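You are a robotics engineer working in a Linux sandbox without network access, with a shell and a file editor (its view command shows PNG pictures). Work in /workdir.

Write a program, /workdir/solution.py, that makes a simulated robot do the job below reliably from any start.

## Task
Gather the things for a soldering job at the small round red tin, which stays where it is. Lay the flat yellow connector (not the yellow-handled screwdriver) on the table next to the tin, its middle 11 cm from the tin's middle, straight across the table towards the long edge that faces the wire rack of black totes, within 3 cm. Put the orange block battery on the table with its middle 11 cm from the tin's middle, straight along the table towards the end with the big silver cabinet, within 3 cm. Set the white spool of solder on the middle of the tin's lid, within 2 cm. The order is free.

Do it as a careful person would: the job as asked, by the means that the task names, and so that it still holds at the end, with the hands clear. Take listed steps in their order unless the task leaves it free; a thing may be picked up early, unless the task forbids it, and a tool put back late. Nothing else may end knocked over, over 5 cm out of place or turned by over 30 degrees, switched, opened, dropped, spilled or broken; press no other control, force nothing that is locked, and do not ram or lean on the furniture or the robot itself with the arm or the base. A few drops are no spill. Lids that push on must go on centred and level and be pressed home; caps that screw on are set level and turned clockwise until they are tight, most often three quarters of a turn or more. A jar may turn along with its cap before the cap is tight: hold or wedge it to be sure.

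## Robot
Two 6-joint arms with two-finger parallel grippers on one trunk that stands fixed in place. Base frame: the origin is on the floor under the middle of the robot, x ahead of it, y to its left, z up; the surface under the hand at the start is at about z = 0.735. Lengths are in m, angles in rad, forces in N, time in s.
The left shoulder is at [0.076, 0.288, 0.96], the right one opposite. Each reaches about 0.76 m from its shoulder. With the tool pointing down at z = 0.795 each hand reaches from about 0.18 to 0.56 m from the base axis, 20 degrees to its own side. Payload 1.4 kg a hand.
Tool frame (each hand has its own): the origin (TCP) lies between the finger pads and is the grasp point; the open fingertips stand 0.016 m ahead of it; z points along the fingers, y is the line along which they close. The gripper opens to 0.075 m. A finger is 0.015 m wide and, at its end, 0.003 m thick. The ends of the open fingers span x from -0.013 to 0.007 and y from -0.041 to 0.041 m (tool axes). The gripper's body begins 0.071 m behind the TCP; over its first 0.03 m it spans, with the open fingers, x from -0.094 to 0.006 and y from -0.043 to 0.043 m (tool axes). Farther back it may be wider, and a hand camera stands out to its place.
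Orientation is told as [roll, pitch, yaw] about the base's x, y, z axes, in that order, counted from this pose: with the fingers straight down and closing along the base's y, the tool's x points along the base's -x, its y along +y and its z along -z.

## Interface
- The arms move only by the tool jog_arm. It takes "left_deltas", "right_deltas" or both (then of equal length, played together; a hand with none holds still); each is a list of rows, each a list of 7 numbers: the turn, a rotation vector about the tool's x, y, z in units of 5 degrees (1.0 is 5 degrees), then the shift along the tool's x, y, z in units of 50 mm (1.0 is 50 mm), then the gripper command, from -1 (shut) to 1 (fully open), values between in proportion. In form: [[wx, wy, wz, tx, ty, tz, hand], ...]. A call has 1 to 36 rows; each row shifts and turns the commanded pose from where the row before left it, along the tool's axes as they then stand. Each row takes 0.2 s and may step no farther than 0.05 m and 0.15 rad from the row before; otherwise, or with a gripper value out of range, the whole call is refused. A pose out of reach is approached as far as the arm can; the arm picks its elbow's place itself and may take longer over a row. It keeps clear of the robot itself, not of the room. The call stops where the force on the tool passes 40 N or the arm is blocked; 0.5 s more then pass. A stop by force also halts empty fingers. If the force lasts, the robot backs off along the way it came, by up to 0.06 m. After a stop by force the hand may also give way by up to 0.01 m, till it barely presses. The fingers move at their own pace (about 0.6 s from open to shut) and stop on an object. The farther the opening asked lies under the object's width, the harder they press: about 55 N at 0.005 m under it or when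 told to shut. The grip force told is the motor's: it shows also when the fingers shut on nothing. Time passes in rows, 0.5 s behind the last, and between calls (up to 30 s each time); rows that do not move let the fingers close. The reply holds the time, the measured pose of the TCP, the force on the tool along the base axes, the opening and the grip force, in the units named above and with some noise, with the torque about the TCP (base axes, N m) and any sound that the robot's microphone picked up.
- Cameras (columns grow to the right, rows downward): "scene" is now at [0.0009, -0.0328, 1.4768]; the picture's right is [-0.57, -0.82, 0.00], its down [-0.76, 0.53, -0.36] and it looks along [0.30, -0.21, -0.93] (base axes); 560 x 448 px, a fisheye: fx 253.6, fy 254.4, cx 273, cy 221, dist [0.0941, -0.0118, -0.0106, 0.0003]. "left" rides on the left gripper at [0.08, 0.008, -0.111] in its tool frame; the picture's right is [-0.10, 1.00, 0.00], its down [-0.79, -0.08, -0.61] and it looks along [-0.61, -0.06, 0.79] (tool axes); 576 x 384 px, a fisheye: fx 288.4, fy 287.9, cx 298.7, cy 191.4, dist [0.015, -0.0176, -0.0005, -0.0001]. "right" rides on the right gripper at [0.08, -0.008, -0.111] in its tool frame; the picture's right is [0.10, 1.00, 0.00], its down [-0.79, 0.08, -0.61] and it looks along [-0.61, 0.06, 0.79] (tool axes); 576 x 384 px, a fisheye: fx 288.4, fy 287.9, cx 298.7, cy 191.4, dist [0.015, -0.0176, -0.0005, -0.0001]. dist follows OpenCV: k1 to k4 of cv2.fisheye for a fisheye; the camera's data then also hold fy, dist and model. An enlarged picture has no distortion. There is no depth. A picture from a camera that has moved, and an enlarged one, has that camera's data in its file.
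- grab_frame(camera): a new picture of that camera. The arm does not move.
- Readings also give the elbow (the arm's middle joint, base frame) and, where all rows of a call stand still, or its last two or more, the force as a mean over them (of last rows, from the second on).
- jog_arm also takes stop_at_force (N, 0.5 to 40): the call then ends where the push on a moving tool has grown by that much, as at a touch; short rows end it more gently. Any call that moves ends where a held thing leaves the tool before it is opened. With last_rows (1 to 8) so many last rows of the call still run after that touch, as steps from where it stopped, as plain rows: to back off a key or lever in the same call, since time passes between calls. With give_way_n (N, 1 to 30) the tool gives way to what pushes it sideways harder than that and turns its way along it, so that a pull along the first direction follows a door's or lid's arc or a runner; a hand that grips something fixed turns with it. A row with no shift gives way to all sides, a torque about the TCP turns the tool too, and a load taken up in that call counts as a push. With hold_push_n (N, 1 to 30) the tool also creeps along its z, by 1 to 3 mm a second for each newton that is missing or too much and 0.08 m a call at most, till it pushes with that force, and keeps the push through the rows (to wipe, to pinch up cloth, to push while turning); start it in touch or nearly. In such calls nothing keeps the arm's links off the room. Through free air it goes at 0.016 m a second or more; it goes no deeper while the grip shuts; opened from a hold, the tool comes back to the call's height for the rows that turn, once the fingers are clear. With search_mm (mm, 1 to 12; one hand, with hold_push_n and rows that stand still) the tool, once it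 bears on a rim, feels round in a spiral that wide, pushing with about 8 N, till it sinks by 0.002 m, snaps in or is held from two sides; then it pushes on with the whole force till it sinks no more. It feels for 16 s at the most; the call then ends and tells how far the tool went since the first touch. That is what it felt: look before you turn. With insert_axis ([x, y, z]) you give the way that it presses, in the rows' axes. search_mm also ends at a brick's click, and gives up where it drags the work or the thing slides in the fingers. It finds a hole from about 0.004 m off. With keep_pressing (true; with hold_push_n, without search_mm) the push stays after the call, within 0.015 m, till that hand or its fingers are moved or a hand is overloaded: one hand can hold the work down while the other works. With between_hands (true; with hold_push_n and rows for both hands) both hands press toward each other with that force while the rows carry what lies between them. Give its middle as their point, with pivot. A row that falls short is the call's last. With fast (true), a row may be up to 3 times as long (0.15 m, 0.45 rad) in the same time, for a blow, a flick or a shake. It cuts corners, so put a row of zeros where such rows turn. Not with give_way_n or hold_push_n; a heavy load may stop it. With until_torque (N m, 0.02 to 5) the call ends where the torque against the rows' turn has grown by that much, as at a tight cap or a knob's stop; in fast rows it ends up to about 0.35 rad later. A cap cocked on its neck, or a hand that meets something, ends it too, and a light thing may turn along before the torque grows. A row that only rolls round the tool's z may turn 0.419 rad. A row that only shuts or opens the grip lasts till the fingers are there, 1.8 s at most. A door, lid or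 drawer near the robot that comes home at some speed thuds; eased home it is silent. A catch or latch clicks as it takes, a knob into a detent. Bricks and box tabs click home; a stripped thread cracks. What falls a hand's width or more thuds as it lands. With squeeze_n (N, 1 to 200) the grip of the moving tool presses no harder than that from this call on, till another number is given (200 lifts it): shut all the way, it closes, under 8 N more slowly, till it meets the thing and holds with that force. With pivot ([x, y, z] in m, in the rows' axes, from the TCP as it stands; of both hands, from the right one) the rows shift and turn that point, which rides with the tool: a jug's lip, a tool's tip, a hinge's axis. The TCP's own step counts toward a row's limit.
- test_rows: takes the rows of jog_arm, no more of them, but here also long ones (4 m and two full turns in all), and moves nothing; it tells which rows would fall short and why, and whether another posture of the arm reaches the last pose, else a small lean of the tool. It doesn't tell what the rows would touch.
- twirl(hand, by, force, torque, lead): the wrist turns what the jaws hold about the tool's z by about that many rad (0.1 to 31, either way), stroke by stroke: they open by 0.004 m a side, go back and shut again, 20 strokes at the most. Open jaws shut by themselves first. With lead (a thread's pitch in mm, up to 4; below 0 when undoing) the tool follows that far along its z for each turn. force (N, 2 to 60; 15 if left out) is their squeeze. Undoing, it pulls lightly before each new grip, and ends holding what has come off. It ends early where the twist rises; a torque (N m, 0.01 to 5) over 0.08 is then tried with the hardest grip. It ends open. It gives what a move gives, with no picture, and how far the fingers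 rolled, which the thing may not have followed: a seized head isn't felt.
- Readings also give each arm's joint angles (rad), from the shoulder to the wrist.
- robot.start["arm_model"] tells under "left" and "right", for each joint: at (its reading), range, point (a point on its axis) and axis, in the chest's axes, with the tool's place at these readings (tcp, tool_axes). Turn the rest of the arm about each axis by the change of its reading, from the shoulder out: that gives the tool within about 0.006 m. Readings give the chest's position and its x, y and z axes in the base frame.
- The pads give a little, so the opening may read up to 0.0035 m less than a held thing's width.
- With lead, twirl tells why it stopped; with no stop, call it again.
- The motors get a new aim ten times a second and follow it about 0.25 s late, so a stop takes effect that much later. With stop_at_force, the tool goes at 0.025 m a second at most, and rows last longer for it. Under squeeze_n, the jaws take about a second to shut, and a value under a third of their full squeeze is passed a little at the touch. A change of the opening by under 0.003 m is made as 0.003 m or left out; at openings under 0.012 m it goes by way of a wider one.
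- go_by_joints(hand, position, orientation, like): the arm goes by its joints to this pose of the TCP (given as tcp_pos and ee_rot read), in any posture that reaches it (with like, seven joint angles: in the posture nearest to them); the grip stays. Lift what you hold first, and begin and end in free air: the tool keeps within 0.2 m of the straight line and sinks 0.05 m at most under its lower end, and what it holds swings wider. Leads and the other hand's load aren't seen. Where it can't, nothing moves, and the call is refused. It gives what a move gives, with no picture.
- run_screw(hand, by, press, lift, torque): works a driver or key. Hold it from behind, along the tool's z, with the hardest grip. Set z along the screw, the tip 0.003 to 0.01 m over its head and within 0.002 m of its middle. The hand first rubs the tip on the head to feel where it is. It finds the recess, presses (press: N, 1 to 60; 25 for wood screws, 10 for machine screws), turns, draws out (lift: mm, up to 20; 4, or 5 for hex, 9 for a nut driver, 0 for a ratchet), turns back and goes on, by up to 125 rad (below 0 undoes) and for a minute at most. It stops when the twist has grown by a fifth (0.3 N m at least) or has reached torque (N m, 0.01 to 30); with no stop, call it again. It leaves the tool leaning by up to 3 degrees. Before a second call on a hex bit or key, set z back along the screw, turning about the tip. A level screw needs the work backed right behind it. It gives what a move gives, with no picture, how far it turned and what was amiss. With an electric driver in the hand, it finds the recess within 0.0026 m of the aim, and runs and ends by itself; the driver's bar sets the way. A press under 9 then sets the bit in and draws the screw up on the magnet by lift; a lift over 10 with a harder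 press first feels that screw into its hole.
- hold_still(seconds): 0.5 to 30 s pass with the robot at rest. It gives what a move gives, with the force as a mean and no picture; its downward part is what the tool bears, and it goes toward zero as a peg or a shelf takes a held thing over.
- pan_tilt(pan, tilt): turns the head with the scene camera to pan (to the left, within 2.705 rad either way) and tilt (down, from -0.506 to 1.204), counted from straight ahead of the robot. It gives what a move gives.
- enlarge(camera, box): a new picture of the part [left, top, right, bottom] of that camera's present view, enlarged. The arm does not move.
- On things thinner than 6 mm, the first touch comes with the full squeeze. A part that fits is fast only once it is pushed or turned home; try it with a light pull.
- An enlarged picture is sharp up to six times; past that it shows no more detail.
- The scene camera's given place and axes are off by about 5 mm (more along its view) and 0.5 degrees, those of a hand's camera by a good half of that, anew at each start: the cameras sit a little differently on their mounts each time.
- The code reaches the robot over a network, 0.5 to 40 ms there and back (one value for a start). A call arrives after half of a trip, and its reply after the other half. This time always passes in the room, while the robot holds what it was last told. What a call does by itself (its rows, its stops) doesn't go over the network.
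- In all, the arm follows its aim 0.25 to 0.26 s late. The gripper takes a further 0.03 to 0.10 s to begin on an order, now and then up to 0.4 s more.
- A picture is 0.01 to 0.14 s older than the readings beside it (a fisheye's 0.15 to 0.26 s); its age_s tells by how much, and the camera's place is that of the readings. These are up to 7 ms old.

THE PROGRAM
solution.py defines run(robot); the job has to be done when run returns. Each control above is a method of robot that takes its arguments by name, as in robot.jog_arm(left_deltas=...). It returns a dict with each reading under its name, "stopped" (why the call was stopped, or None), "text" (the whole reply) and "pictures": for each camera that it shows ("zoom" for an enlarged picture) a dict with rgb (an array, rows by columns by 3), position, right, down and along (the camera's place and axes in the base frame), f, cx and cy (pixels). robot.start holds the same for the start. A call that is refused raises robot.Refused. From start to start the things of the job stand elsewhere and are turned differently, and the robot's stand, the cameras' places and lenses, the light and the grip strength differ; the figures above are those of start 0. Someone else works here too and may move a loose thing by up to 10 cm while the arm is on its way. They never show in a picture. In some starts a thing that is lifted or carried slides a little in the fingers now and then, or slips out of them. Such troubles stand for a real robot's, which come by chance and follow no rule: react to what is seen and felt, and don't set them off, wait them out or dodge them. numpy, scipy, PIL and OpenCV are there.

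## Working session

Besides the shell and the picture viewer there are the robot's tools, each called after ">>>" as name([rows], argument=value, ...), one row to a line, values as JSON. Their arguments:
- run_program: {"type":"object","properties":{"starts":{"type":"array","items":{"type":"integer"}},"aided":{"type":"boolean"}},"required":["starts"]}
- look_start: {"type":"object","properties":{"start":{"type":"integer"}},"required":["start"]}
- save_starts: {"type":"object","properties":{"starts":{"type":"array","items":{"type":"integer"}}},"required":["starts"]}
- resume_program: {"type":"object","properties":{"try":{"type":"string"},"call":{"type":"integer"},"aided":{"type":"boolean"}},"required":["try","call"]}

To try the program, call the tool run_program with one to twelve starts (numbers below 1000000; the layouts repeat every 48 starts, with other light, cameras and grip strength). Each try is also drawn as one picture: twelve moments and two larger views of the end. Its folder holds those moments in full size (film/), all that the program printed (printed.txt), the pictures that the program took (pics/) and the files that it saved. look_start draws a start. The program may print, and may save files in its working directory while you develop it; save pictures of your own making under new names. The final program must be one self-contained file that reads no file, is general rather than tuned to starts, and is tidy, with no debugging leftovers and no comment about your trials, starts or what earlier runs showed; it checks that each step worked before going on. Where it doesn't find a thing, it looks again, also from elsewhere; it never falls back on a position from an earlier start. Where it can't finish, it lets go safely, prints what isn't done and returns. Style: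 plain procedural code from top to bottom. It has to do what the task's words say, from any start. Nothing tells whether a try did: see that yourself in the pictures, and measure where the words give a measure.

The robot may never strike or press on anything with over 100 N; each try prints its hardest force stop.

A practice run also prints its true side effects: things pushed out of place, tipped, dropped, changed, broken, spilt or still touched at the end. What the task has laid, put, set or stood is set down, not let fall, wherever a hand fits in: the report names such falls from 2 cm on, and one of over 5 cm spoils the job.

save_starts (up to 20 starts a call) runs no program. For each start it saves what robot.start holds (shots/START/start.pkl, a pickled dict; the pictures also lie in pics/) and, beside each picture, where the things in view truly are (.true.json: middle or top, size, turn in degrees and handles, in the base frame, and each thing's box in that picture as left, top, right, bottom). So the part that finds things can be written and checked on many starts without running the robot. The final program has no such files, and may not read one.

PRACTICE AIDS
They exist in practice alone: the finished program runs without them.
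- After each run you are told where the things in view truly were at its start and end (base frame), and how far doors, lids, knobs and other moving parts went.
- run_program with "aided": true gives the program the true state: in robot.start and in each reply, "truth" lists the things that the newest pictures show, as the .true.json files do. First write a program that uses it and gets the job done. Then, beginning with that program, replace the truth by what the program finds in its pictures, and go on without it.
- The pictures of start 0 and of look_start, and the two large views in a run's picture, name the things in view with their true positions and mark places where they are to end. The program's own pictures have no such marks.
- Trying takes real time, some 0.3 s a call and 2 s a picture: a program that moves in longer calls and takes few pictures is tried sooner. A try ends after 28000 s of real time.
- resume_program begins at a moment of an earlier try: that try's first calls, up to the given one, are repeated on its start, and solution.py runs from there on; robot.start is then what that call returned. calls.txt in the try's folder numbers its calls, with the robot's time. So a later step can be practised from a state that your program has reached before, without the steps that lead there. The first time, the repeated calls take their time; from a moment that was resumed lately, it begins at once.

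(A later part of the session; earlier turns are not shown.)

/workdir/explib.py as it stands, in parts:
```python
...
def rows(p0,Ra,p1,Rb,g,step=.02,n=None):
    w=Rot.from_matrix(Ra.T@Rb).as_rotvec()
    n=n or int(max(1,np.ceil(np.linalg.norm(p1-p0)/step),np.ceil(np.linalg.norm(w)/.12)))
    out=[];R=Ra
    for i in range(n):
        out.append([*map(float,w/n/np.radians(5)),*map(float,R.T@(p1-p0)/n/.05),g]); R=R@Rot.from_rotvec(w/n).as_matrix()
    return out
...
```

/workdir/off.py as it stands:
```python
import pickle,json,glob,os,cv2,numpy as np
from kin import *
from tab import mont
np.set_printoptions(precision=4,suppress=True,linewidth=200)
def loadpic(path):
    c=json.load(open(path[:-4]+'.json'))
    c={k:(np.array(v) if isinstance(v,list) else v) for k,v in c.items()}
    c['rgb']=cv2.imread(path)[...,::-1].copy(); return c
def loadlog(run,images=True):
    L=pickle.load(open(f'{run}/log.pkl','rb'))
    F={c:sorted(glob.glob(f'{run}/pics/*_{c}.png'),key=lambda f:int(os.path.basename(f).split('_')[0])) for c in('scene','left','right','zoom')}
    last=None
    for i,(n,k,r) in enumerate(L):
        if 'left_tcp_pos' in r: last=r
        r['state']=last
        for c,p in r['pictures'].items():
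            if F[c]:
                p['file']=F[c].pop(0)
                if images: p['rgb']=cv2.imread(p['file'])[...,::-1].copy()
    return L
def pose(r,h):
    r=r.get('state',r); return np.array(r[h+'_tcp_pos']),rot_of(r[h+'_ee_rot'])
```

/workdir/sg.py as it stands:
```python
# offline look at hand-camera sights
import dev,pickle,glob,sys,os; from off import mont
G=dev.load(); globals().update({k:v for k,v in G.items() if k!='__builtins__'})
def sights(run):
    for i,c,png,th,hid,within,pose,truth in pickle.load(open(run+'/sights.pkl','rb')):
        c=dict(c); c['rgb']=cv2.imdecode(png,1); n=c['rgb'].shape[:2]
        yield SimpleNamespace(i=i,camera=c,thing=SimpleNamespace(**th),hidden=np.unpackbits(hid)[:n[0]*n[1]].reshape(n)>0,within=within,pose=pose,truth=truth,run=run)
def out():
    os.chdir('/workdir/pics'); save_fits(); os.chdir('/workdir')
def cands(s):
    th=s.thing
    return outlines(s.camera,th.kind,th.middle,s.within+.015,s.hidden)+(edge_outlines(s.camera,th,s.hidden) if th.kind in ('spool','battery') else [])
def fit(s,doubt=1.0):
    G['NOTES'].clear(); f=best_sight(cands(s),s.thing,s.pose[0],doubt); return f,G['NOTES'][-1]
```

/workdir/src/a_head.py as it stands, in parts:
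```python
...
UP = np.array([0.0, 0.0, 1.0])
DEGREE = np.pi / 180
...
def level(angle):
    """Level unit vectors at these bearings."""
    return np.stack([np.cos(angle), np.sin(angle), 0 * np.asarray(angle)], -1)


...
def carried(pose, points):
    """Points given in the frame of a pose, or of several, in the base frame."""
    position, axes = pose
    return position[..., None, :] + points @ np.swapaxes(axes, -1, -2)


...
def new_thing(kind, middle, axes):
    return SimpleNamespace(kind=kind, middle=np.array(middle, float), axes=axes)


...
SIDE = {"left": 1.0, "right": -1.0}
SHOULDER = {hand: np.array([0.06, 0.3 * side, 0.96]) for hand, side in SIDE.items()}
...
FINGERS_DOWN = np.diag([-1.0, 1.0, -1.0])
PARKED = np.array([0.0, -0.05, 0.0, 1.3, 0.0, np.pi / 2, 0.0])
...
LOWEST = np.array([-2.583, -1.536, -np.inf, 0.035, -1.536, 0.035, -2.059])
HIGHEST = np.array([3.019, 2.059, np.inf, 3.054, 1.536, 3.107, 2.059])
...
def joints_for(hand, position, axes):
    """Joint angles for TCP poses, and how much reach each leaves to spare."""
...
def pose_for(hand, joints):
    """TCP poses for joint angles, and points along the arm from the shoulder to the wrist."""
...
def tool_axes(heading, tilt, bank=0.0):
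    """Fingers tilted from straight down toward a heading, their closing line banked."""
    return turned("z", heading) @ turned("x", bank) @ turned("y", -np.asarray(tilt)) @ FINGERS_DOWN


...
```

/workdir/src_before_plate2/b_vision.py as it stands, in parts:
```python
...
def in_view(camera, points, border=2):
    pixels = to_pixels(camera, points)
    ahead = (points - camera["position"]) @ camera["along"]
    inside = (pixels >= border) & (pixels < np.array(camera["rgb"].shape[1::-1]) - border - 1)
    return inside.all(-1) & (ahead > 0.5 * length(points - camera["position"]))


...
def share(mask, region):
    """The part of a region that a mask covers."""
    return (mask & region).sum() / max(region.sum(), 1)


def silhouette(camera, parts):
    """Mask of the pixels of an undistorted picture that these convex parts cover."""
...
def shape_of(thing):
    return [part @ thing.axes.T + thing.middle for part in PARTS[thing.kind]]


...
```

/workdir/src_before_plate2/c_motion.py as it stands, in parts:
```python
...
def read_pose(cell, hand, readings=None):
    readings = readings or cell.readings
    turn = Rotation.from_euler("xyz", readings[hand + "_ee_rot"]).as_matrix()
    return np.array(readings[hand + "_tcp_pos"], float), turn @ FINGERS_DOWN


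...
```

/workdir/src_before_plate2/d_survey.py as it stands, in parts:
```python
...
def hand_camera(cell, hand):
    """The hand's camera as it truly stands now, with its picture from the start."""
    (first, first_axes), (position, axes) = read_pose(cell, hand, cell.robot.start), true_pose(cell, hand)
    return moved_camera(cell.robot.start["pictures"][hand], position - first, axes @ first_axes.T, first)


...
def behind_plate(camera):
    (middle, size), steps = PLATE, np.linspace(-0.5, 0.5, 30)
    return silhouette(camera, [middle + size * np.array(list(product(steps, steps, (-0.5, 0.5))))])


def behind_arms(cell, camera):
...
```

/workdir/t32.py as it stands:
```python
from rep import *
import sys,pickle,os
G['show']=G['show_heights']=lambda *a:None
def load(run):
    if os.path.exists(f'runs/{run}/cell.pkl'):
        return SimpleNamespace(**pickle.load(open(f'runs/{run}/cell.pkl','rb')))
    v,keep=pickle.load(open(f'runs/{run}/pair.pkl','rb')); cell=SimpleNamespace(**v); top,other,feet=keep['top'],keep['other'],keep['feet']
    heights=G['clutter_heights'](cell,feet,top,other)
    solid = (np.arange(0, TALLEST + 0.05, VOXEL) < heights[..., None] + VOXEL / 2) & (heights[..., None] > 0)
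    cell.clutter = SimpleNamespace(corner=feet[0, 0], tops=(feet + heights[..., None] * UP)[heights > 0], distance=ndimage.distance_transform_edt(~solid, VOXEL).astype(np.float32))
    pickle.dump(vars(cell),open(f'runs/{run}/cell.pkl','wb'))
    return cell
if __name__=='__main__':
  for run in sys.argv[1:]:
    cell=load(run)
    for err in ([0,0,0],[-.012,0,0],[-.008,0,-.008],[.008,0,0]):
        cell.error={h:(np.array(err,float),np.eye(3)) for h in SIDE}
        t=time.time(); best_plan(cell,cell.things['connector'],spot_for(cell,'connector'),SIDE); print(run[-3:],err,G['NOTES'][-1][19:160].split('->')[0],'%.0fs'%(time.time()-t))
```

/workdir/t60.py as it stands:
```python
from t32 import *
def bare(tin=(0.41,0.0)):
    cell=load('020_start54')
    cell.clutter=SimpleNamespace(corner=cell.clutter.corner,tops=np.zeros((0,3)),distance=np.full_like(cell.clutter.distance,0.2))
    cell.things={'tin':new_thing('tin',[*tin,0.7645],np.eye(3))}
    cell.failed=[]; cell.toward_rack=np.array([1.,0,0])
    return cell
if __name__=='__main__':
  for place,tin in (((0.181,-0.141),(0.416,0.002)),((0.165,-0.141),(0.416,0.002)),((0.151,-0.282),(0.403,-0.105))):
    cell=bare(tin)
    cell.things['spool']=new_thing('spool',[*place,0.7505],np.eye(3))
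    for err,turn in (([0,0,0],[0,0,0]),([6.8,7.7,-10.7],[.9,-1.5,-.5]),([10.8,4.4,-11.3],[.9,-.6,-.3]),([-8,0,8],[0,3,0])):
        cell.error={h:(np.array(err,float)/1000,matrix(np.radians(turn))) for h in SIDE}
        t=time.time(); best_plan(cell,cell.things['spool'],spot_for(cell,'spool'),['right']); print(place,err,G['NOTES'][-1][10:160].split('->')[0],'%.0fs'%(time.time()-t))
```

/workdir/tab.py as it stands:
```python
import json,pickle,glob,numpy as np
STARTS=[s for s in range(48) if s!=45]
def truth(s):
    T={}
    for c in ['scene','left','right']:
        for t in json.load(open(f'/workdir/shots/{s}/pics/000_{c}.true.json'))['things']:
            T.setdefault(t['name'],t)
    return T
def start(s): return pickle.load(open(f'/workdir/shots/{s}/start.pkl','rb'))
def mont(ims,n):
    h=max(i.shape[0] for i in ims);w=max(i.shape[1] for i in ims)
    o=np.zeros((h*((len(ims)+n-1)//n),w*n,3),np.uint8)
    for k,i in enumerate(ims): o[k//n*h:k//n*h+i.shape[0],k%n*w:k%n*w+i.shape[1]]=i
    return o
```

>>> run_program(starts=[242,260,278,270,273,198])

```text
start 242: the program ran to its end; ended at 369 s after 238 calls; force stops 0; side effects: none; picture: runs/055_start242/film.png
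truly, at the start (base frame, m): thermocouple connector middle [0.723, 0.197, 0.746], turned -104.0 degrees; work table top [0.59, -0.1, 0.735], turned -90.0 degrees; block battery middle [0.457, 0.195, 0.759], turned -137.0 degrees; solder spool middle [0.182, -0.064, 0.75], turned -10.0 degrees; flux tin lid middle [0.41, 0.0, 0.788], turned -90.0 degrees; flux tin middle [0.41, 0.0, 0.763], turned -90.0 degrees; motor connector middle [0.525, -0.214, 0.745], turned -90.0 degrees; stepper motor middle [0.63, 0.045, 0.764], turned -80.0 degrees; screwdriver middle [0.639, -0.303, 0.747], turned -160.0 degrees; rubber grommet middle [0.379, 0.375, 0.738], turned -90.0 degrees; splice connector middle [0.325, 0.42, 0.74], turned -70.0 degrees; power adapter middle [0.606, 0.152, 0.749], turned 60.0 degrees; carton lid middle [0.624, -0.452, 0.77], turned to -0.0 degrees (shut 0.0, open 150.0); data plug middle [0.526, 0.335, 0.739], turned -90.0 degrees
truly, at the end (base frame, m): thermocouple connector middle [0.521, -0.008, 0.746], turned -162.0 degrees; work table top [0.59, -0.1, 0.735], turned -90.0 degrees; block battery middle [0.416, -0.106, 0.759], turned -141.0 degrees; solder spool middle [0.412, 0.001, 0.81], turned -83.0 degrees; flux tin lid middle [0.41, 0.0, 0.788], turned -90.0 degrees
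truly, parts that move: carton lid turns from 0 (shut) to 150 (open) degrees: -0 at the start, -0 to -0 on the way, -0 at the end; laptop lid turns from 0 (shut) to 135 (open) degrees: 107 at the start, 107 to 107 on the way, 107 at the end
The connector, the battery and the spool are in place.

start 260: the program ran to its end; ended at 440 s after 273 calls; force stops 0; side effects: none; picture: runs/055_start260/film.png
truly, at the start (base frame, m): thermocouple connector middle [0.718, 0.033, 0.746], turned -104.0 degrees; work table top [0.59, -0.2, 0.735], turned -90.0 degrees; block battery middle [0.379, 0.089, 0.759], turned -32.0 degrees; solder spool middle [0.189, -0.229, 0.75], turned 46.0 degrees; flux tin lid middle [0.41, -0.1, 0.788], turned -90.0 degrees; flux tin middle [0.41, -0.1, 0.763], turned -90.0 degrees; rubber grommet middle [0.379, 0.275, 0.738], turned -90.0 degrees; motor connector middle [0.525, -0.314, 0.745], turned -90.0 degrees; splice connector middle [0.325, 0.32, 0.74], turned -70.0 degrees; data plug middle [0.526, 0.235, 0.739], turned -90.0 degrees; usb cable middle [0.461, 0.325, 0.737]; power adapter middle [0.606, 0.052, 0.749], turned 60.0 degrees; stepper motor middle [0.63, -0.055, 0.764], turned -80.0 degrees; laptop lid middle [0.408, 0.467, 0.871], turned to 107.0 degrees (shut 0.0, open 135.0); usb plug middle [0.658, 0.11, 0.738], turned -80.0 degrees; blower rotor middle [0.225, 0.442, 1.144], turned to 0.0 degrees (shut 0.0, open 360.0)
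truly, at the end (base frame, m): thermocouple connector middle [0.525, -0.1, 0.746], turned -157.0 degrees; work table top [0.59, -0.2, 0.735], turned -90.0 degrees; block battery middle [0.415, -0.21, 0.759], turned -39.0 degrees; solder spool middle [0.408, -0.099, 0.81], turned 54.0 degrees; flux tin lid middle [0.41, -0.1, 0.788], turned -90.0 degrees; blower rotor middle [0.225, 0.442, 1.144], turned to 0.0 degrees (shut 0.0, open 360.0)
truly, parts that move: laptop lid turns from 0 (shut) to 135 (open) degrees: 107 at the start, 107 to 107 on the way, 107 at the end; blower rotor turns from 0 (shut) to 360 (open) degrees: 0 at the start, 0 to 0 on the way, 0 at the end; carton lid turns from 0 (shut) to 150 (open) degrees: -0 at the start, -0 to -0 on the way, -0 at the end
Setback: stopped in row 5 (right hand): the held thing left the tool; the commanded pose is now the measured one.
The connector, the battery and the spool are in place.

start 278: the program ran to its end; ended at 350 s after 232 calls; force stops 0; side effects: none; picture: runs/055_start278/film.png
truly, at the start (base frame, m): thermocouple connector middle [0.477, 0.638, 0.746], turned -59.0 degrees; work table top [0.523, 0.382, 0.735], turned -45.0 degrees; block battery middle [0.294, 0.402, 0.759], turned -54.0 degrees; solder spool middle [0.223, 0.233, 0.75], turned -125.0 degrees; flux tin lid middle [0.325, 0.325, 0.788], turned -45.0 degrees; flux tin middle [0.325, 0.325, 0.763], turned -45.0 degrees; stepper motor middle [0.449, 0.513, 0.764], turned -35.0 degrees; power adapter middle [0.356, 0.571, 0.749], turned 105.0 degrees; usb plug middle [0.351, 0.649, 0.738], turned -35.0 degrees; data plug middle [0.17, 0.644, 0.739], turned -45.0 degrees; motor connector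 middle [0.558, 0.255, 0.745], turned -45.0 degrees; rubber grommet middle [0.038, 0.568, 0.738], turned -45.0 degrees; usb cable middle [0.061, 0.661, 0.737]
truly, at the end (base frame, m): thermocouple connector middle [0.403, 0.41, 0.746], turned -56.0 degrees; work table top [0.523, 0.382, 0.735], turned -45.0 degrees; block battery middle [0.4, 0.258, 0.759], turned -48.0 degrees; solder spool middle [0.323, 0.32, 0.81], turned -124.0 degrees; flux tin lid middle [0.325, 0.326, 0.788], turned -45.0 degrees
truly, parts that move: carton lid turns from 0 (shut) to 150 (open) degrees: -0 at the start, -0 to -0 on the way, -0 at the end
The connector, the battery and the spool are in place.

start 270: the program ran to its end; ended at 399 s after 247 calls; force stops 0; side effects: none; picture: runs/055_start270/film.png
truly, at the start (base frame, m): thermocouple connector middle [0.56, 0.573, 0.746], turned -59.0 degrees; work table top [0.559, 0.346, 0.735], turned -45.0 degrees; block battery middle [0.185, 0.393, 0.759], turned 28.0 degrees; solder spool middle [0.294, 0.13, 0.75], turned 123.0 degrees; flux tin lid middle [0.361, 0.29, 0.788], turned -45.0 degrees; laptop lid middle [-0.042, 0.689, 0.871], turned to 107.0 degrees (shut 0.0, open 135.0); data plug middle [0.206, 0.609, 0.739], turned -45.0 degrees; rubber grommet middle [0.073, 0.533, 0.738], turned -45.0 degrees; usb cable middle [0.096, 0.626, 0.737]; flux tin middle [0.361, 0.29, 0.763], turned -45.0 degrees; blower rotor middle [-0.153, 0.542, 1.144], turned to 0.0 degrees (shut 0.0, open 360.0); power adapter middle [0.391, 0.536, 0.749], turned 105.0 degrees; usb plug middle [0.387, 0.614, 0.738], turned -35.0 degrees; laptop middle [0.074, 0.793, 0.744], turned -48.0 degrees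; blower stand middle [-0.214, 0.549, 0.948], turned -45.0 degrees; motor connector middle [0.593, 0.22, 0.745], turned -45.0 degrees
truly, at the end (base frame, m): thermocouple connector middle [0.444, 0.364, 0.746], turned -69.0 degrees; work table top [0.559, 0.346, 0.735], turned -45.0 degrees; block battery middle [0.438, 0.207, 0.759], turned 65.0 degrees; solder spool middle [0.359, 0.29, 0.81], turned 85.0 degrees; flux tin lid middle [0.361, 0.29, 0.788], turned -45.0 degrees
truly, parts that move: laptop lid turns from 0 (shut) to 135 (open) degrees: 107 at the start, 107 to 107 on the way, 107 at the end; blower rotor turns from 0 (shut) to 360 (open) degrees: 0 at the start, 0 to 0 on the way, 0 at the end; carton lid turns from 0 (shut) to 150 (open) degrees: -0 at the start, -0 to -0 on the way, -0 at the end
Setback: stopped in row 5 (left hand): the held thing left the tool; the commanded pose is now the measured one.
Setback: the spool is not where it was.
The connector, the battery and the spool are in place.

start 273: the program ran to its end; ended at 357 s after 229 calls; force stops 0; side effects: none; picture: runs/055_start273/film.png
truly, at the start (base frame, m): thermocouple connector middle [0.226, -0.03, 0.746], turned 76.0 degrees; work table top [0.41, 0.15, 0.735], turned 90.0 degrees; block battery middle [0.623, -0.089, 0.759], turned 148.0 degrees; solder spool middle [0.636, 0.242, 0.75], turned 69.0 degrees; flux tin lid middle [0.59, 0.05, 0.788], turned 90.0 degrees; power adapter middle [0.395, -0.102, 0.749], turned -120.0 degrees; usb plug middle [0.342, -0.16, 0.738], turned 100.0 degrees; stepper motor middle [0.37, 0.005, 0.764], turned 100.0 degrees; screwdriver middle [0.361, 0.353, 0.747], turned 20.0 degrees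; data plug middle [0.474, -0.285, 0.739], turned 90.0 degrees; motor connector middle [0.475, 0.264, 0.745], turned 90.0 degrees; flux tin middle [0.59, 0.05, 0.763], turned 90.0 degrees; usb cable middle [0.54, -0.374, 0.737]; carton lid middle [0.376, 0.502, 0.77], turned to -0.0 degrees (shut 0.0, open 150.0); rubber grommet middle [0.621, -0.325, 0.738], turned 90.0 degrees; small carton middle [0.362, 0.502, 0.753], turned 90.0 degrees
truly, at the end (base frame, m): thermocouple connector middle [0.477, 0.049, 0.746], turned 151.0 degrees; work table top [0.41, 0.15, 0.735], turned 90.0 degrees; block battery middle [0.605, 0.158, 0.759], turned 170.0 degrees; solder spool middle [0.596, 0.046, 0.81], turned 59.0 degrees; flux tin lid middle [0.59, 0.05, 0.788], turned 90.0 degrees; blower rotor middle [0.775, -0.492, 1.144], turned to 0.0 degrees (shut 0.0, open 360.0)
truly, parts that move: carton lid turns from 0 (shut) to 150 (open) degrees: -0 at the start, -0 to -0 on the way, -0 at the end; blower rotor turns from 0 (shut) to 360 (open) degrees: 0 at the start, 0 to 0 on the way, 0 at the end; laptop lid turns from 0 (shut) to 135 (open) degrees: 107 at the start, 107 to 107 on the way, 107 at the end
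The connector, the battery and the spool are in place.

start 198: the program ran to its end; ended at 1895 s after 1238 calls; force stops 0; side effects: none; picture: runs/055_start198/film.png
truly, at the start (base frame, m): thermocouple connector middle [0.713, -0.055, 0.746], turned -104.0 degrees; work table top [0.59, -0.2, 0.735], turned -90.0 degrees; block battery middle [0.372, 0.074, 0.759], turned 117.0 degrees; solder spool middle [0.214, -0.178, 0.75], turned 102.0 degrees; flux tin lid middle [0.41, -0.1, 0.788], turned -90.0 degrees; laptop lid middle [0.408, 0.467, 0.871], turned to 107.0 degrees (shut 0.0, open 135.0); blower rotor middle [0.225, 0.442, 1.144], turned to 0.0 degrees (shut 0.0, open 360.0); blower stand middle [0.187, 0.489, 0.948], turned -90.0 degrees; flux tin middle [0.41, -0.1, 0.763], turned -90.0 degrees; splice connector middle [0.325, 0.32, 0.74], turned -70.0 degrees; blower lead middle [0.097, 0.567, 1.007]; motor connector middle [0.525, -0.314, 0.745], turned -90.0 degrees; inline regulator middle [0.097, 0.567, 0.863], turned -90.0 degrees; rubber grommet middle [0.379, 0.275, 0.738], turned -90.0 degrees; usb cable middle [0.461, 0.325, 0.737]; usb plug middle [0.416, 0.594, 0.738], turned 80.0 degrees
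truly, at the end (base frame, m): thermocouple connector middle [0.535, -0.091, 0.746], turned -31.0 degrees; work table top [0.59, -0.2, 0.735], turned -90.0 degrees; block battery middle [0.415, -0.209, 0.759], turned 121.0 degrees; solder spool middle [0.152, -0.216, 0.75], turned 105.0 degrees; flux tin lid middle [0.41, -0.1, 0.788], turned -90.0 degrees; blower rotor middle [0.225, 0.442, 1.144], turned to 0.0 degrees (shut 0.0, open 360.0)
truly, parts that move: laptop lid turns from 0 (shut) to 135 (open) degrees: 107 at the start, 107 to 107 on the way, 107 at the end; blower rotor turns from 0 (shut) to 360 (open) degrees: 0 at the start, 0 to 0 on the way, 0 at the end; carton lid turns from 0 (shut) to 150 (open) degrees: -0 at the start, -0 to -0 on the way, -0 at the end
Setback: the spool is not where it was.
Setback: the spool is not where it was.
Setback: the spool is not where it was.
Setback: the spool is not where it was.
Setback: the spool is not where it was.
Setback: the spool is not where it was.
Setback: the spool is not where it was.
Setback: the spool is not where it was.
Setback: the spool is not where it was.
Setback: the spool is not where it was.
Setback: the spool is not where it was.
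Setback: the spool is not where it was.
Setback: the spool is not where it was.
Setback: the spool is not where it was.
Not done: spool.
```

```bash
cd /workdir && grep -n "spool" runs/055_start198/notes.txt | grep -v "ease\|down\|hold \|  off" | cut -c1-200 | head -70; ls runs/055_start198 | head -40
```

```text
3:[24] find scene spool [ 220.9 -168.5  750.5] yaw -1  1.0
75:[99] find scene spool [ 220.9 -168.4  750.5] yaw 0  1.0
140:[166] find scene spool [ 220.9 -168.3  750.5] yaw 0  1.0
148:[181] plan spool right cost 2.6 (place 0.9) [ 221.2 -168.6  756.5] head -50 tilt -33 bank 0 pad [ 0.  0. -2.] open 75 gaps [81.9 17.8 29.9] spare 266 -> [418.8 -91.5 815.5] head -60 tilt -33 bank 
149:[184]   saw spool (0.97, 'colour', array([12.3,  9.2, -8. ,  1. , -3.6, -1. , -2. , -1.4,  0.2]))
153:[185] plan spool right cost 3.2 (place 1.0) [ 221.6 -168.5  756.5] head -40 tilt -24 bank 0 pad [ 0.  0. -2.] open 75 gaps [70.3 12.8 48.2] spare 249 -> [418.1 -90.4 815.5] head -60 tilt -24 bank 
156:[188]   saw spool (-0.0, 'edges', array([ 4.7,  6.9, -2.5,  0.7, -0.5, -0. , -0.9, -1.3, -0.8]))
157:[188]   unseen spool in sight
158:[190]   saw spool (-0.0, 'edges', array([ 6.2,  3.9, -2.2,  0.4, -0.6,  0. , -1.3, -0.8, -0.7]))
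159:[190]   unseen spool in sight
160:[190] SETBACK the spool is not where it was
161:[210] find scene spool None 0.58
165:[228] find scene spool None 0.58
166:[243] find scene spool None 0.58
167:[247] find left spool [ 148.2 -275.3  750.5] yaw -0  0.9
172:[263] plan spool right cost 11.0 (place 1.5) [ 150.4 -275.3  756.3] head -0 tilt -45 bank 0 pad [ 0.  0. -2.] open 75 gaps [126.5 145.6   5. ] spare 236 -> [419.4 -92.8 816.9] head -60 tilt -42 ba
173:[266]   saw spool
174:[266]   unseen spool hidden
175:[268]   saw spool
176:[268]   unseen spool hidden
177:[268] SETBACK the spool is not where it was
178:[287] find scene spool None 0.58
182:[305] find scene spool None 0.58
183:[319] find scene spool None 0.58
184:[323] find left spool [ 148.9 -275.8  750.5] yaw -2  0.89
189:[339] plan spool right cost 13.2 (place 1.4) [ 151.  -275.8  756.3] head -0 tilt -45 bank 0 pad [ 0.  0. -2.] open 75 gaps [125.8 144.8   5. ] spare 236 -> [419.5 -92.7 816.9] head -58 tilt -42 ba
190:[342]   saw spool
191:[342]   unseen spool hidden
192:[344]   saw spool
193:[344]   unseen spool hidden
194:[344] SETBACK the spool is not where it was
195:[363] find scene spool None 0.58
199:[381] find scene spool None 0.58
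200:[395] find scene spool None 0.58
201:[399] find left spool [ 149.3 -275.8  750.5] yaw -1  0.88
206:[415] plan spool right cost 15.9 (place 1.4) [ 151.5 -275.8  756.3] head -0 tilt -45 bank 0 pad [ 0.  0. -2.] open 75 gaps [125.5 144.6   5. ] spare 235 -> [419.4 -92.7 816.9] head -59 tilt -42 ba
207:[418]   saw spool
208:[418]   unseen spool hidden
209:[420]   saw spool
210:[420]   unseen spool hidden
211:[420] SETBACK the spool is not where it was
212:[439] find scene spool None 0.58
216:[457] find scene spool None 0.58
217:[471] find scene spool None 0.58
218:[475] find left spool [ 150.  -275.5  750.5] yaw -3  0.89
223:[491] plan spool right cost 18.3 (place 1.4) [ 152.2 -275.5  756.3] head -0 tilt -45 bank 0 pad [ 0.  0. -2.] open 75 gaps [124.5 143.5   5. ] spare 234 -> [419.4 -92.9 816.9] head -57 tilt -42 ba
224:[494]   saw spool (0.0, 'edges', array([-2.6, -5.1, -0.9, -0.9,  0.3,  0.7,  0.5,  1.1, -1.3]))
225:[494]   unseen spool hidden
226:[496]   saw spool
227:[496]   unseen spool hidden
228:[496] SETBACK the spool is not where it was
229:[515] find scene spool None 0.58
233:[533] find scene spool None 0.58
234:[547] find scene spool None 0.58
235:[551] find left spool [ 149.4 -276.3  750.5] yaw -2  0.89
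240:[567] plan spool right cost 21.8 (place 1.4) [ 151.5 -276.3  756.3] head -0 tilt -45 bank 0 pad [ 0.  0. -2.] open 75 gaps [125.6 144.4   5. ] spare 235 -> [419.4 -92.8 816.9] head -58 tilt -42 ba
241:[570]   saw spool
242:[570]   unseen spool hidden
243:[572]   saw spool
244:[572]   unseen spool hidden
245:[572] SETBACK the spool is not where it was
246:[591] find scene spool None 0.58
250:[609] find scene spool None 0.58
251:[623] find scene spool None 0.58
252:[627] find left spool [ 149.1 -275.6  750.5] yaw -3  0.88
257:[643] plan spool right cost 25.1 (place 1.4) [ 151.2 -275.6  756.3] head 0 tilt -45 bank 0 pad [ 0.  0. -2.] open 75 gaps [125.7 144.8   5. ] spare 235 -> [419.3 -92.8 816.9] head -57 tilt -42 ban
258:[646]   saw spool
259:[646]   unseen spool hidden
260:[648]   saw spool
261:[648]   unseen spool hidden
calls.txt
dbg_01_edge.jpg
dbg_02_bare.jpg
dbg_03_heights.jpg
dbg_04_bare.jpg
dbg_05_heights.jpg
dbg_06_bare.jpg
dbg_07_heights.jpg
dbg_08_bare.jpg
dbg_09_heights.jpg
dbg_10_bare.jpg
dbg_11_heights.jpg
dbg_12_bare.jpg
dbg_13_heights.jpg
dbg_14_bare.jpg
dbg_15_heights.jpg
dbg_16_bare.jpg
dbg_17_heights.jpg
dbg_18_bare.jpg
dbg_19_heights.jpg
dbg_20_bare.jpg
dbg_21_heights.jpg
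dbg_22_bare.jpg
dbg_23_heights.jpg
dbg_24_bare.jpg
dbg_25_heights.jpg
dbg_26_bare.jpg
dbg_27_heights.jpg
dbg_28_bare.jpg
dbg_29_heights.jpg
dbg_30_bare.jpg
dbg_31_heights.jpg
dbg_32_bare.jpg
dbg_33_heights.jpg
film
film.png
fits.jpg
log.pkl
notes.txt
pics
```

```bash
cd /workdir && cat raw.py; sed -n 240,270p runs/055_start198/calls.txt | cut -c1-150; python raw.py 055_start198:246,247,266
```

```text
# python raw.py run:i,i,... : raw sights with expected outline (magenta) and hidden (blue)
from sg import *
ims=[]
for a in sys.argv[1:]:
    run,ids=a.split(':'); ids=[int(i) for i in ids.split(',')]
    for s in sights('runs/'+run):
        if s.i in ids:
            im=s.camera['rgb'].copy(); 
            e=s.hidden&~grown(s.hidden,-2); im[e]=(0,0,255)
            for part in shape_of(s.thing):
                cv2.polylines(im,[cv2.convexHull(to_pixels(s.camera,part).round().astype(np.int32))],True,(255,0,255),1)
            im=cv2.resize(im,(420,420),interpolation=cv2.INTER_AREA); cv2.putText(im,f'{run[-2:]}:{s.i}',(5,20),0,.6,(255,255,0),2); ims.append(im)
n=min(4,len(ims)); o=np.zeros((420*((len(ims)+n-1)//n),420*n,3),np.uint8)
for k,im in enumerate(ims): o[k//n*420:k//n*420+420,k%n*420:k%n*420+420]=im
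cv2.imwrite('pics/a.jpg',o[...,::-1])
240 375.0 s enlarge
241 375.6 s enlarge
242 379.6 s enlarge
243 389.5 s jog_arm
244 391.4 s jog_arm
245 391.5 s grab_frame
246 392.5 s enlarge
247 395.7 s jog_arm
248 403.4 s jog_arm
249 406.1 s jog_arm
250 406.9 s go_by_joints
251 408.9 s pan_tilt
252 409.0 s grab_frame
253 409.0 s enlarge
254 409.0 s enlarge
255 409.0 s enlarge
256 409.1 s enlarge
257 410.9 s pan_tilt
258 410.9 s grab_frame
259 410.9 s enlarge
260 410.9 s enlarge
261 410.9 s enlarge
262 411.0 s enlarge
263 426.1 s jog_arm
264 427.1 s hold_still
265 427.2 s enlarge
266 430.8 s hold_still
267 430.8 s enlarge
268 433.3 s jog_arm
269 435.2 s jog_arm
270 443.0 s jog_arm
```

```bash
cd /workdir && cat > t61.py <<'EOF'
from off import *
import sys
L=loadlog('runs/'+sys.argv[1])
ims=[]
for i in map(int,sys.argv[2].split(',')):
    n,k,r=L[i]
    for c,p in r['pictures'].items():
        if 'rgb' in p:
            im=p['rgb']; s=480/im.shape[0]; im=cv2.resize(im,None,fx=s,fy=s); im=np.ascontiguousarray(im); cv2.putText(im,f'{i} {n} {c}',(5,20),0,.6,(255,255,0),2); ims.append(im)
W=1900; rows=[[]]
for im in ims:
    if sum(i.shape[1] for i in rows[-1])+im.shape[1]>W: rows.append([])
    rows[-1].append(im)
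o=np.zeros((480*len(rows),W,3),np.uint8)
for j,row in enumerate(rows):
    x=0
    for im in row: o[j*480:j*480+im.shape[0],x:x+im.shape[1]]=im[:480]; x+=im.shape[1]
cv2.imwrite('pics/a.jpg',o[...,::-1])
EOF
python t61.py 055_start198 245,246,265,227,228
```

```text
(no output)
```

View /workdir/pics/a.jpg

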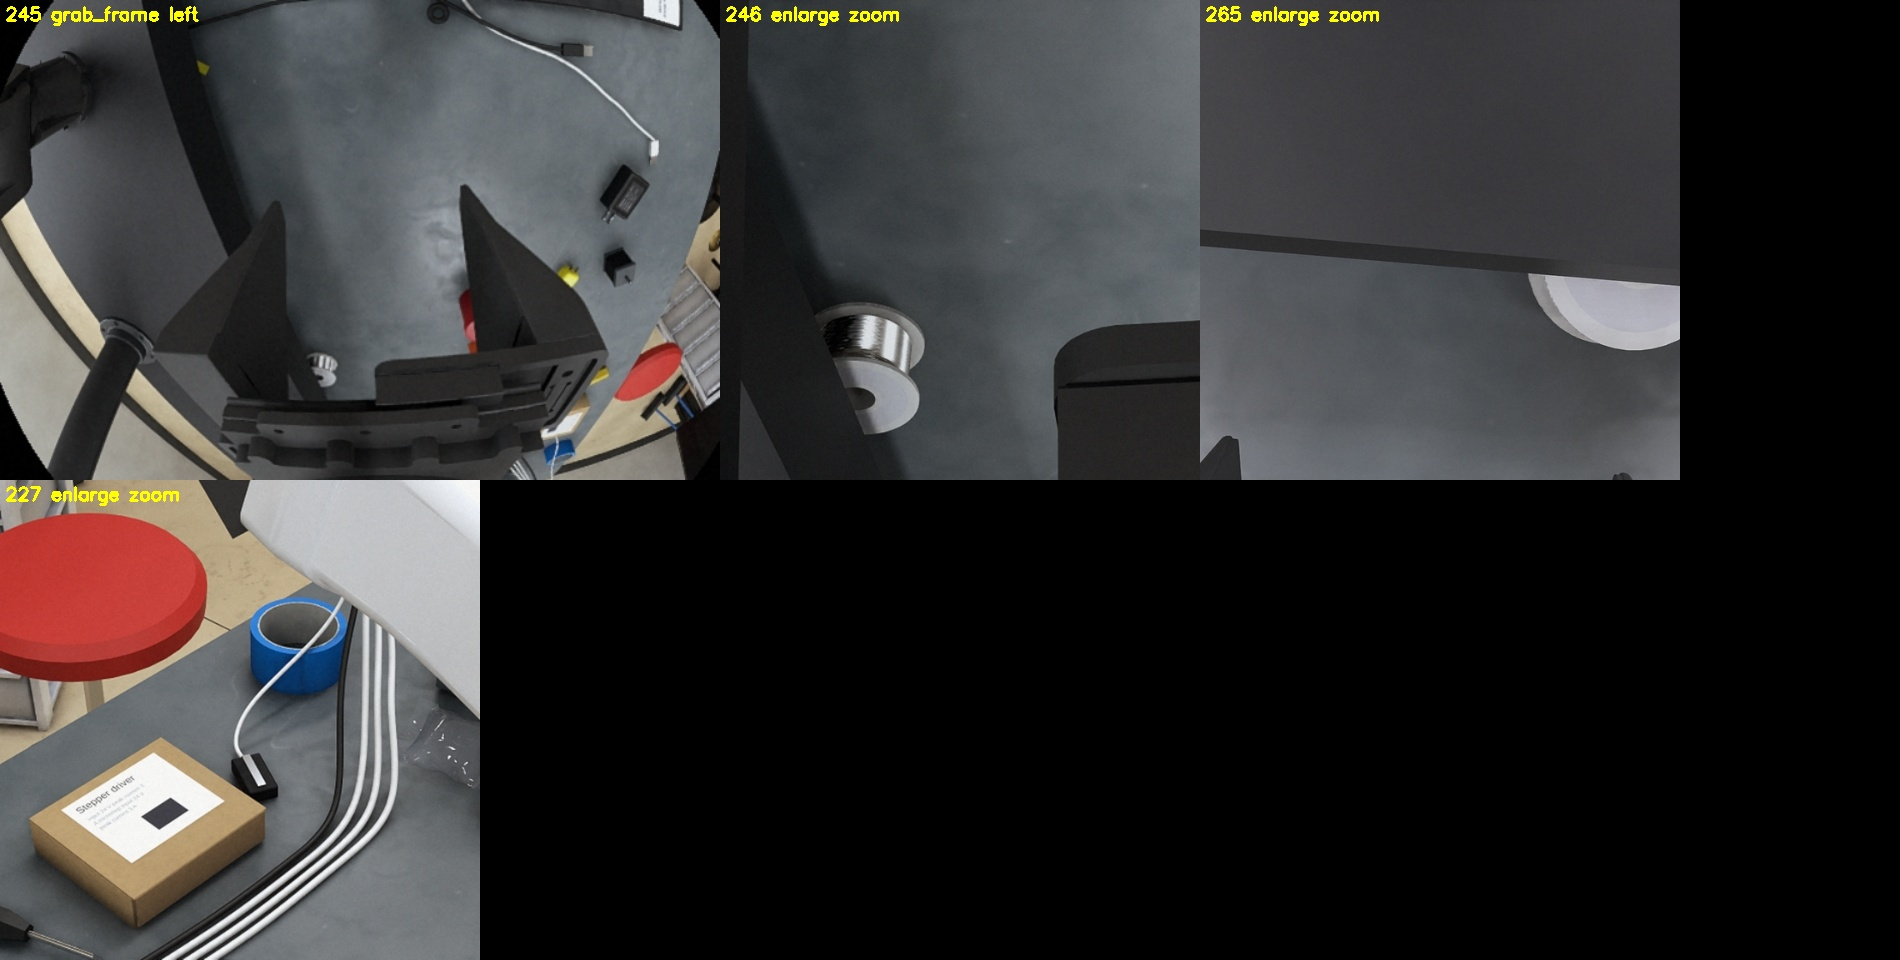

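```bash
cd /workdir && cat > t62.py <<'EOF'
from t60 import *
L=loadlog('runs/055_start198',False)
start=L[0][2]
for c in start['pictures'].values(): c['rgb']=np.zeros((384,576,3),np.uint8)
cell=bare(); cell.robot=SimpleNamespace(start=start); cell.error={h:(np.zeros(3),np.eye(3)) for h in SIDE}
def put(hand,pose):
    r=dict(start)
    for h in SIDE:
        p=pose if h==hand else pose_for(h,PARKED)[:2]
        r[h+'_tcp_pos']=p[0]; r[h+'_ee_rot']=Rotation.from_matrix(p[1]@FINGERS_DOWN).as_euler('xyz')
    cell.readings=r
ys=np.arange(-0.5,0.11,0.05)
def vis(reach,inward,turn,tilt,x=0.152):
    hand='right'; b=inward
    pose=SHOULDER[hand]+reach*level(b)+0.02*UP, tool_axes(b+turn,tilt*DEGREE)
    j,sp=joints_for(hand,*pose); put(hand,pose); cam=hand_camera(cell,hand)
    hid=behind_arms(cell,cam)|behind_plate(cam); out=[]
    for y in ys:
        th=new_thing('spool',[x,y,0.7505],np.eye(3))
        s=silhouette(cam,shape_of(th))
        out.append(int(100*(1-share(hid,s))) if in_view(cam,th.middle,20) else 0)
    print(reach,inward,turn,tilt,'margin %.2f spare %.3f'%(np.minimum(j-LOWEST,HIGHEST-j).min(),sp),'cam',cam['position']*100,out)
print(ys*100)
for a in [(0.26,0.4,-1.2,0),(0.26,0.4,1.2,0),(0.26,0.4,1.7,-20),(0.26,0.4,-1.7,-20),(0.32,0.4,1.7,-20),(0.32,0.4,-1.7,-20),(0.32,0.4,1.8,-30),(0.32,0.4,-1.8,-30),(0.3,0.4,-1.9,-15),(0.3,0.4,1.9,-15),(0.3,0.2,1.9,-20),(0.3,0.2,-1.9,-20),(0.26,0.4,0,-45),(0.3,0.4,0,-30)]: vis(*a)
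EOF
python t62.py
```

```text
[-50. -45. -40. -35. -30. -25. -20. -15. -10.  -5.  -0.   5.  10.]
0.26 0.4 -1.2 0 margin 0.22 spare 0.149 cam [ 23.8 -14.7 109.2] [38, 9, 0, 0, 0, 0, 0, 0, 0, 0, 0, 0, 0]
0.26 0.4 1.2 0 margin 0.22 spare 0.149 cam [ 31.  -27.8 109.2] [0, 0, 0, 0, 0, 21, 16, 13, 11, 0, 4, 13, 17]
0.26 0.4 1.7 -20 margin 0.23 spare 0.171 cam [ 32.5 -22.6 111.2] [100, 64, 47, 38, 30, 21, 1, 17, 17, 15, 11, 0, 0]
0.26 0.4 -1.7 -20 margin 0.23 spare 0.171 cam [ 28.2 -16.5 111.2] [0, 0, 0, 0, 0, 0, 0, 0, 0, 0, 0, 0, 0]
0.32 0.4 1.7 -20 margin 0.23 spare 0.129 cam [ 38.  -20.3 111.2] [100, 75, 54, 40, 29, 21, 6, 0, 0, 7, 4, 0, 0]
0.32 0.4 -1.7 -20 margin 0.23 spare 0.129 cam [ 33.7 -14.2 111.2] [0, 0, 3, 5, 0, 0, 0, 0, 0, 0, 0, 0, 0]
0.32 0.4 1.8 -30 margin 0.29 spare 0.145 cam [ 36.9 -18.1 111.7] [100, 69, 48, 31, 19, 4, 0, 0, 0, 0, 0, 0, 0]
0.32 0.4 -1.8 -30 margin 0.29 spare 0.145 cam [ 34.4 -16.4 111.7] [65, 9, 0, 0, 0, 0, 0, 0, 0, 0, 0, 0, 0]
0.3 0.4 -1.9 -15 margin 0.30 spare 0.158 cam [ 32.5 -13.6 110.9] [0, 0, 0, 0, 0, 0, 0, 0, 0, 0, 0, 0, 0]
0.3 0.4 1.9 -15 margin 0.30 spare 0.158 cam [ 37.5 -21.4 110.9] [100, 75, 58, 48, 40, 30, 0, 16, 24, 22, 23, 12, 0]
0.3 0.2 1.9 -20 margin 0.32 spare 0.163 cam [ 38.  -26.8 111.2] [100, 79, 54, 40, 30, 2, 0, 6, 10, 1, 0, 0, 0]
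0.3 0.2 -1.9 -20 margin 0.32 spare 0.163 cam [ 35.1 -20.3 111.2] [0, 0, 0, 0, 2, 0, 0, 0, 0, 0, 0, 0, 0]
0.26 0.4 0 -45 margin -0.48 spare 0.047 cam [ 32.4 -19.8 111.6] [95, 61, 43, 31, 22, 15, 10, 6, 4, 4, 4, 5, 6]
0.3 0.4 0 -30 margin -0.40 spare 0.032 cam [ 32.7 -19.6 111.7] [0, 0, 0, 0, 0, 0, 0, 0, 0, 0, 0, 0, 0]
```

```bash
cd /workdir && sed -n 1,110p src/b_vision.py
```

```text
# ------------------------------------------------------------------ pictures

def to_pixels(camera, points):
    offset = np.asarray(points, float) - camera["position"]
    x, y, z = offset @ camera["right"], offset @ camera["down"], offset @ camera["along"]
    if camera.get("model") == "fisheye":
        radius = np.hypot(x, y) + 1e-12
        angle = np.minimum(np.arctan2(radius, z), 1.5)
        scale = angle * np.polyval([*camera["dist"][::-1], 1], angle ** 2) / radius
    else:
        scale = 1 / np.maximum(z, 1e-3)
    return np.stack([camera["cx"] + camera["f"] * x * scale,
                     camera["cy"] + camera.get("fy", camera["f"]) * y * scale], -1)


def to_rays(camera, pixels):
    pixels = np.asarray(pixels, float)
    x = (pixels[..., 0] - camera["cx"]) / camera["f"]
    y = (pixels[..., 1] - camera["cy"]) / camera.get("fy", camera["f"])
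    z = np.ones_like(x)
    if camera.get("model") == "fisheye":
        radius = angle = np.hypot(x, y) + 1e-12
        for _ in range(10):
            angle = radius / np.polyval([*camera["dist"][::-1], 1], angle ** 2)
        x, y, z = x * np.sin(angle) / radius, y * np.sin(angle) / radius, np.cos(angle)
    rays = np.stack([x, y, z], -1) @ np.array([camera["right"], camera["down"], camera["along"]])
    return rays / np.linalg.norm(rays, axis=-1, keepdims=True)


def at_height(eye, rays, height):
    """Where rays from the eye come down to a height."""
    return eye + rays * (height - eye[2]) / np.minimum(rays[..., 2:], -1e-3)


def in_view(camera, points, border=2):
    pixels = to_pixels(camera, points)
    ahead = (points - camera["position"]) @ camera["along"]
    inside = (pixels >= border) & (pixels < np.array(camera["rgb"].shape[1::-1]) - border - 1)
    return inside.all(-1) & (ahead > 0.5 * length(points - camera["position"]))


def pixel_rays(camera):
    return to_rays(camera, np.stack(np.indices(camera["rgb"].shape[:2])[::-1], -1))


def moved_camera(camera, shift, turn, pivot):
    """The camera turned about a pivot and shifted."""
    axes = {name: turn @ camera[name] for name in ("right", "down", "along")}
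    return {**camera, **axes, "position": pivot + shift + turn @ (camera["position"] - pivot)}


def top_view(views, middle, bearing, pixel, count):
    """What a camera in the place of these views would show of the table, looking straight down.

    Later views cover earlier ones. The picture's right lies along the bearing.
    """
    eye, right, down = views[0]["position"], level(bearing), level(bearing - np.pi / 2)
    top = {"position": eye, "right": right, "down": down, "along": -UP, "f": (eye[2] - TABLE) / pixel,
           "cx": count / 2 - (middle - eye) @ right / pixel, "cy": count / 2 - (middle - eye) @ down / pixel,
           "rgb": np.zeros((count, count, 3), np.uint8), "seen": np.zeros((count, count), bool)}
    top["spots"] = at_height(eye, pixel_rays(top), TABLE)
    for view in views:
        inside = in_view(view, top["spots"])
        pixels = to_pixels(view, top["spots"]).astype(np.float32)
        top["rgb"][inside] = cv2.remap(view["rgb"], pixels, None, cv2.INTER_CUBIC)[inside]
        top["seen"] |= inside
    return top


def grown(mask, pixels):
    """The mask grown by so many pixels, or shrunk if they are negative."""
    if pixels < 0:
        return ~grown(~mask, -pixels)
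    return cv2.distanceTransform((~mask).astype(np.uint8), cv2.DIST_L2, 5) <= pixels


def share(mask, region):
    """The part of a region that a mask covers."""
    return (mask & region).sum() / max(region.sum(), 1)


def silhouette(camera, parts):
    """Mask of the pixels of an undistorted picture that these convex parts cover."""
    mask = np.zeros(camera["rgb"].shape[:2], np.uint8)
    for points in parts:
        ahead = points[(points - camera["position"]) @ camera["along"] > 0.01]
        if len(ahead) > 2:
            cv2.fillConvexPoly(mask, cv2.convexHull(to_pixels(camera, ahead).round().astype(np.int32)), 1)
    return mask > 0


def shape_of(thing):
    return [part @ thing.axes.T + thing.middle for part in PARTS[thing.kind]]


def hue_strength_value(rgb):
    hsv = cv2.cvtColor(cv2.GaussianBlur(rgb.astype(np.float32) / 255, (0, 0), 0.7), cv2.COLOR_RGB2HSV)
    return (hsv[..., 0] + 180) % 360 - 180, hsv[..., 1], hsv[..., 2]


def colour_masks(rgb, kind):
    """Masks of the thing's colour. Glare and shade call for several levels."""
    hue, strength, value = hue_strength_value(rgb)
    if kind == "tin":
        red = (hue > -16) & (hue < 6.5) & (strength > 0.38) & (value > 0.1)
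        return [red, red | (hue > -16) & (hue < 9) & (strength > 0.15) & (value > 0.7)]
    if kind == "battery":
        return [(hue >= 6.5) & (hue < 26) & (strength > 0.48) & (value > 0.1)]
```

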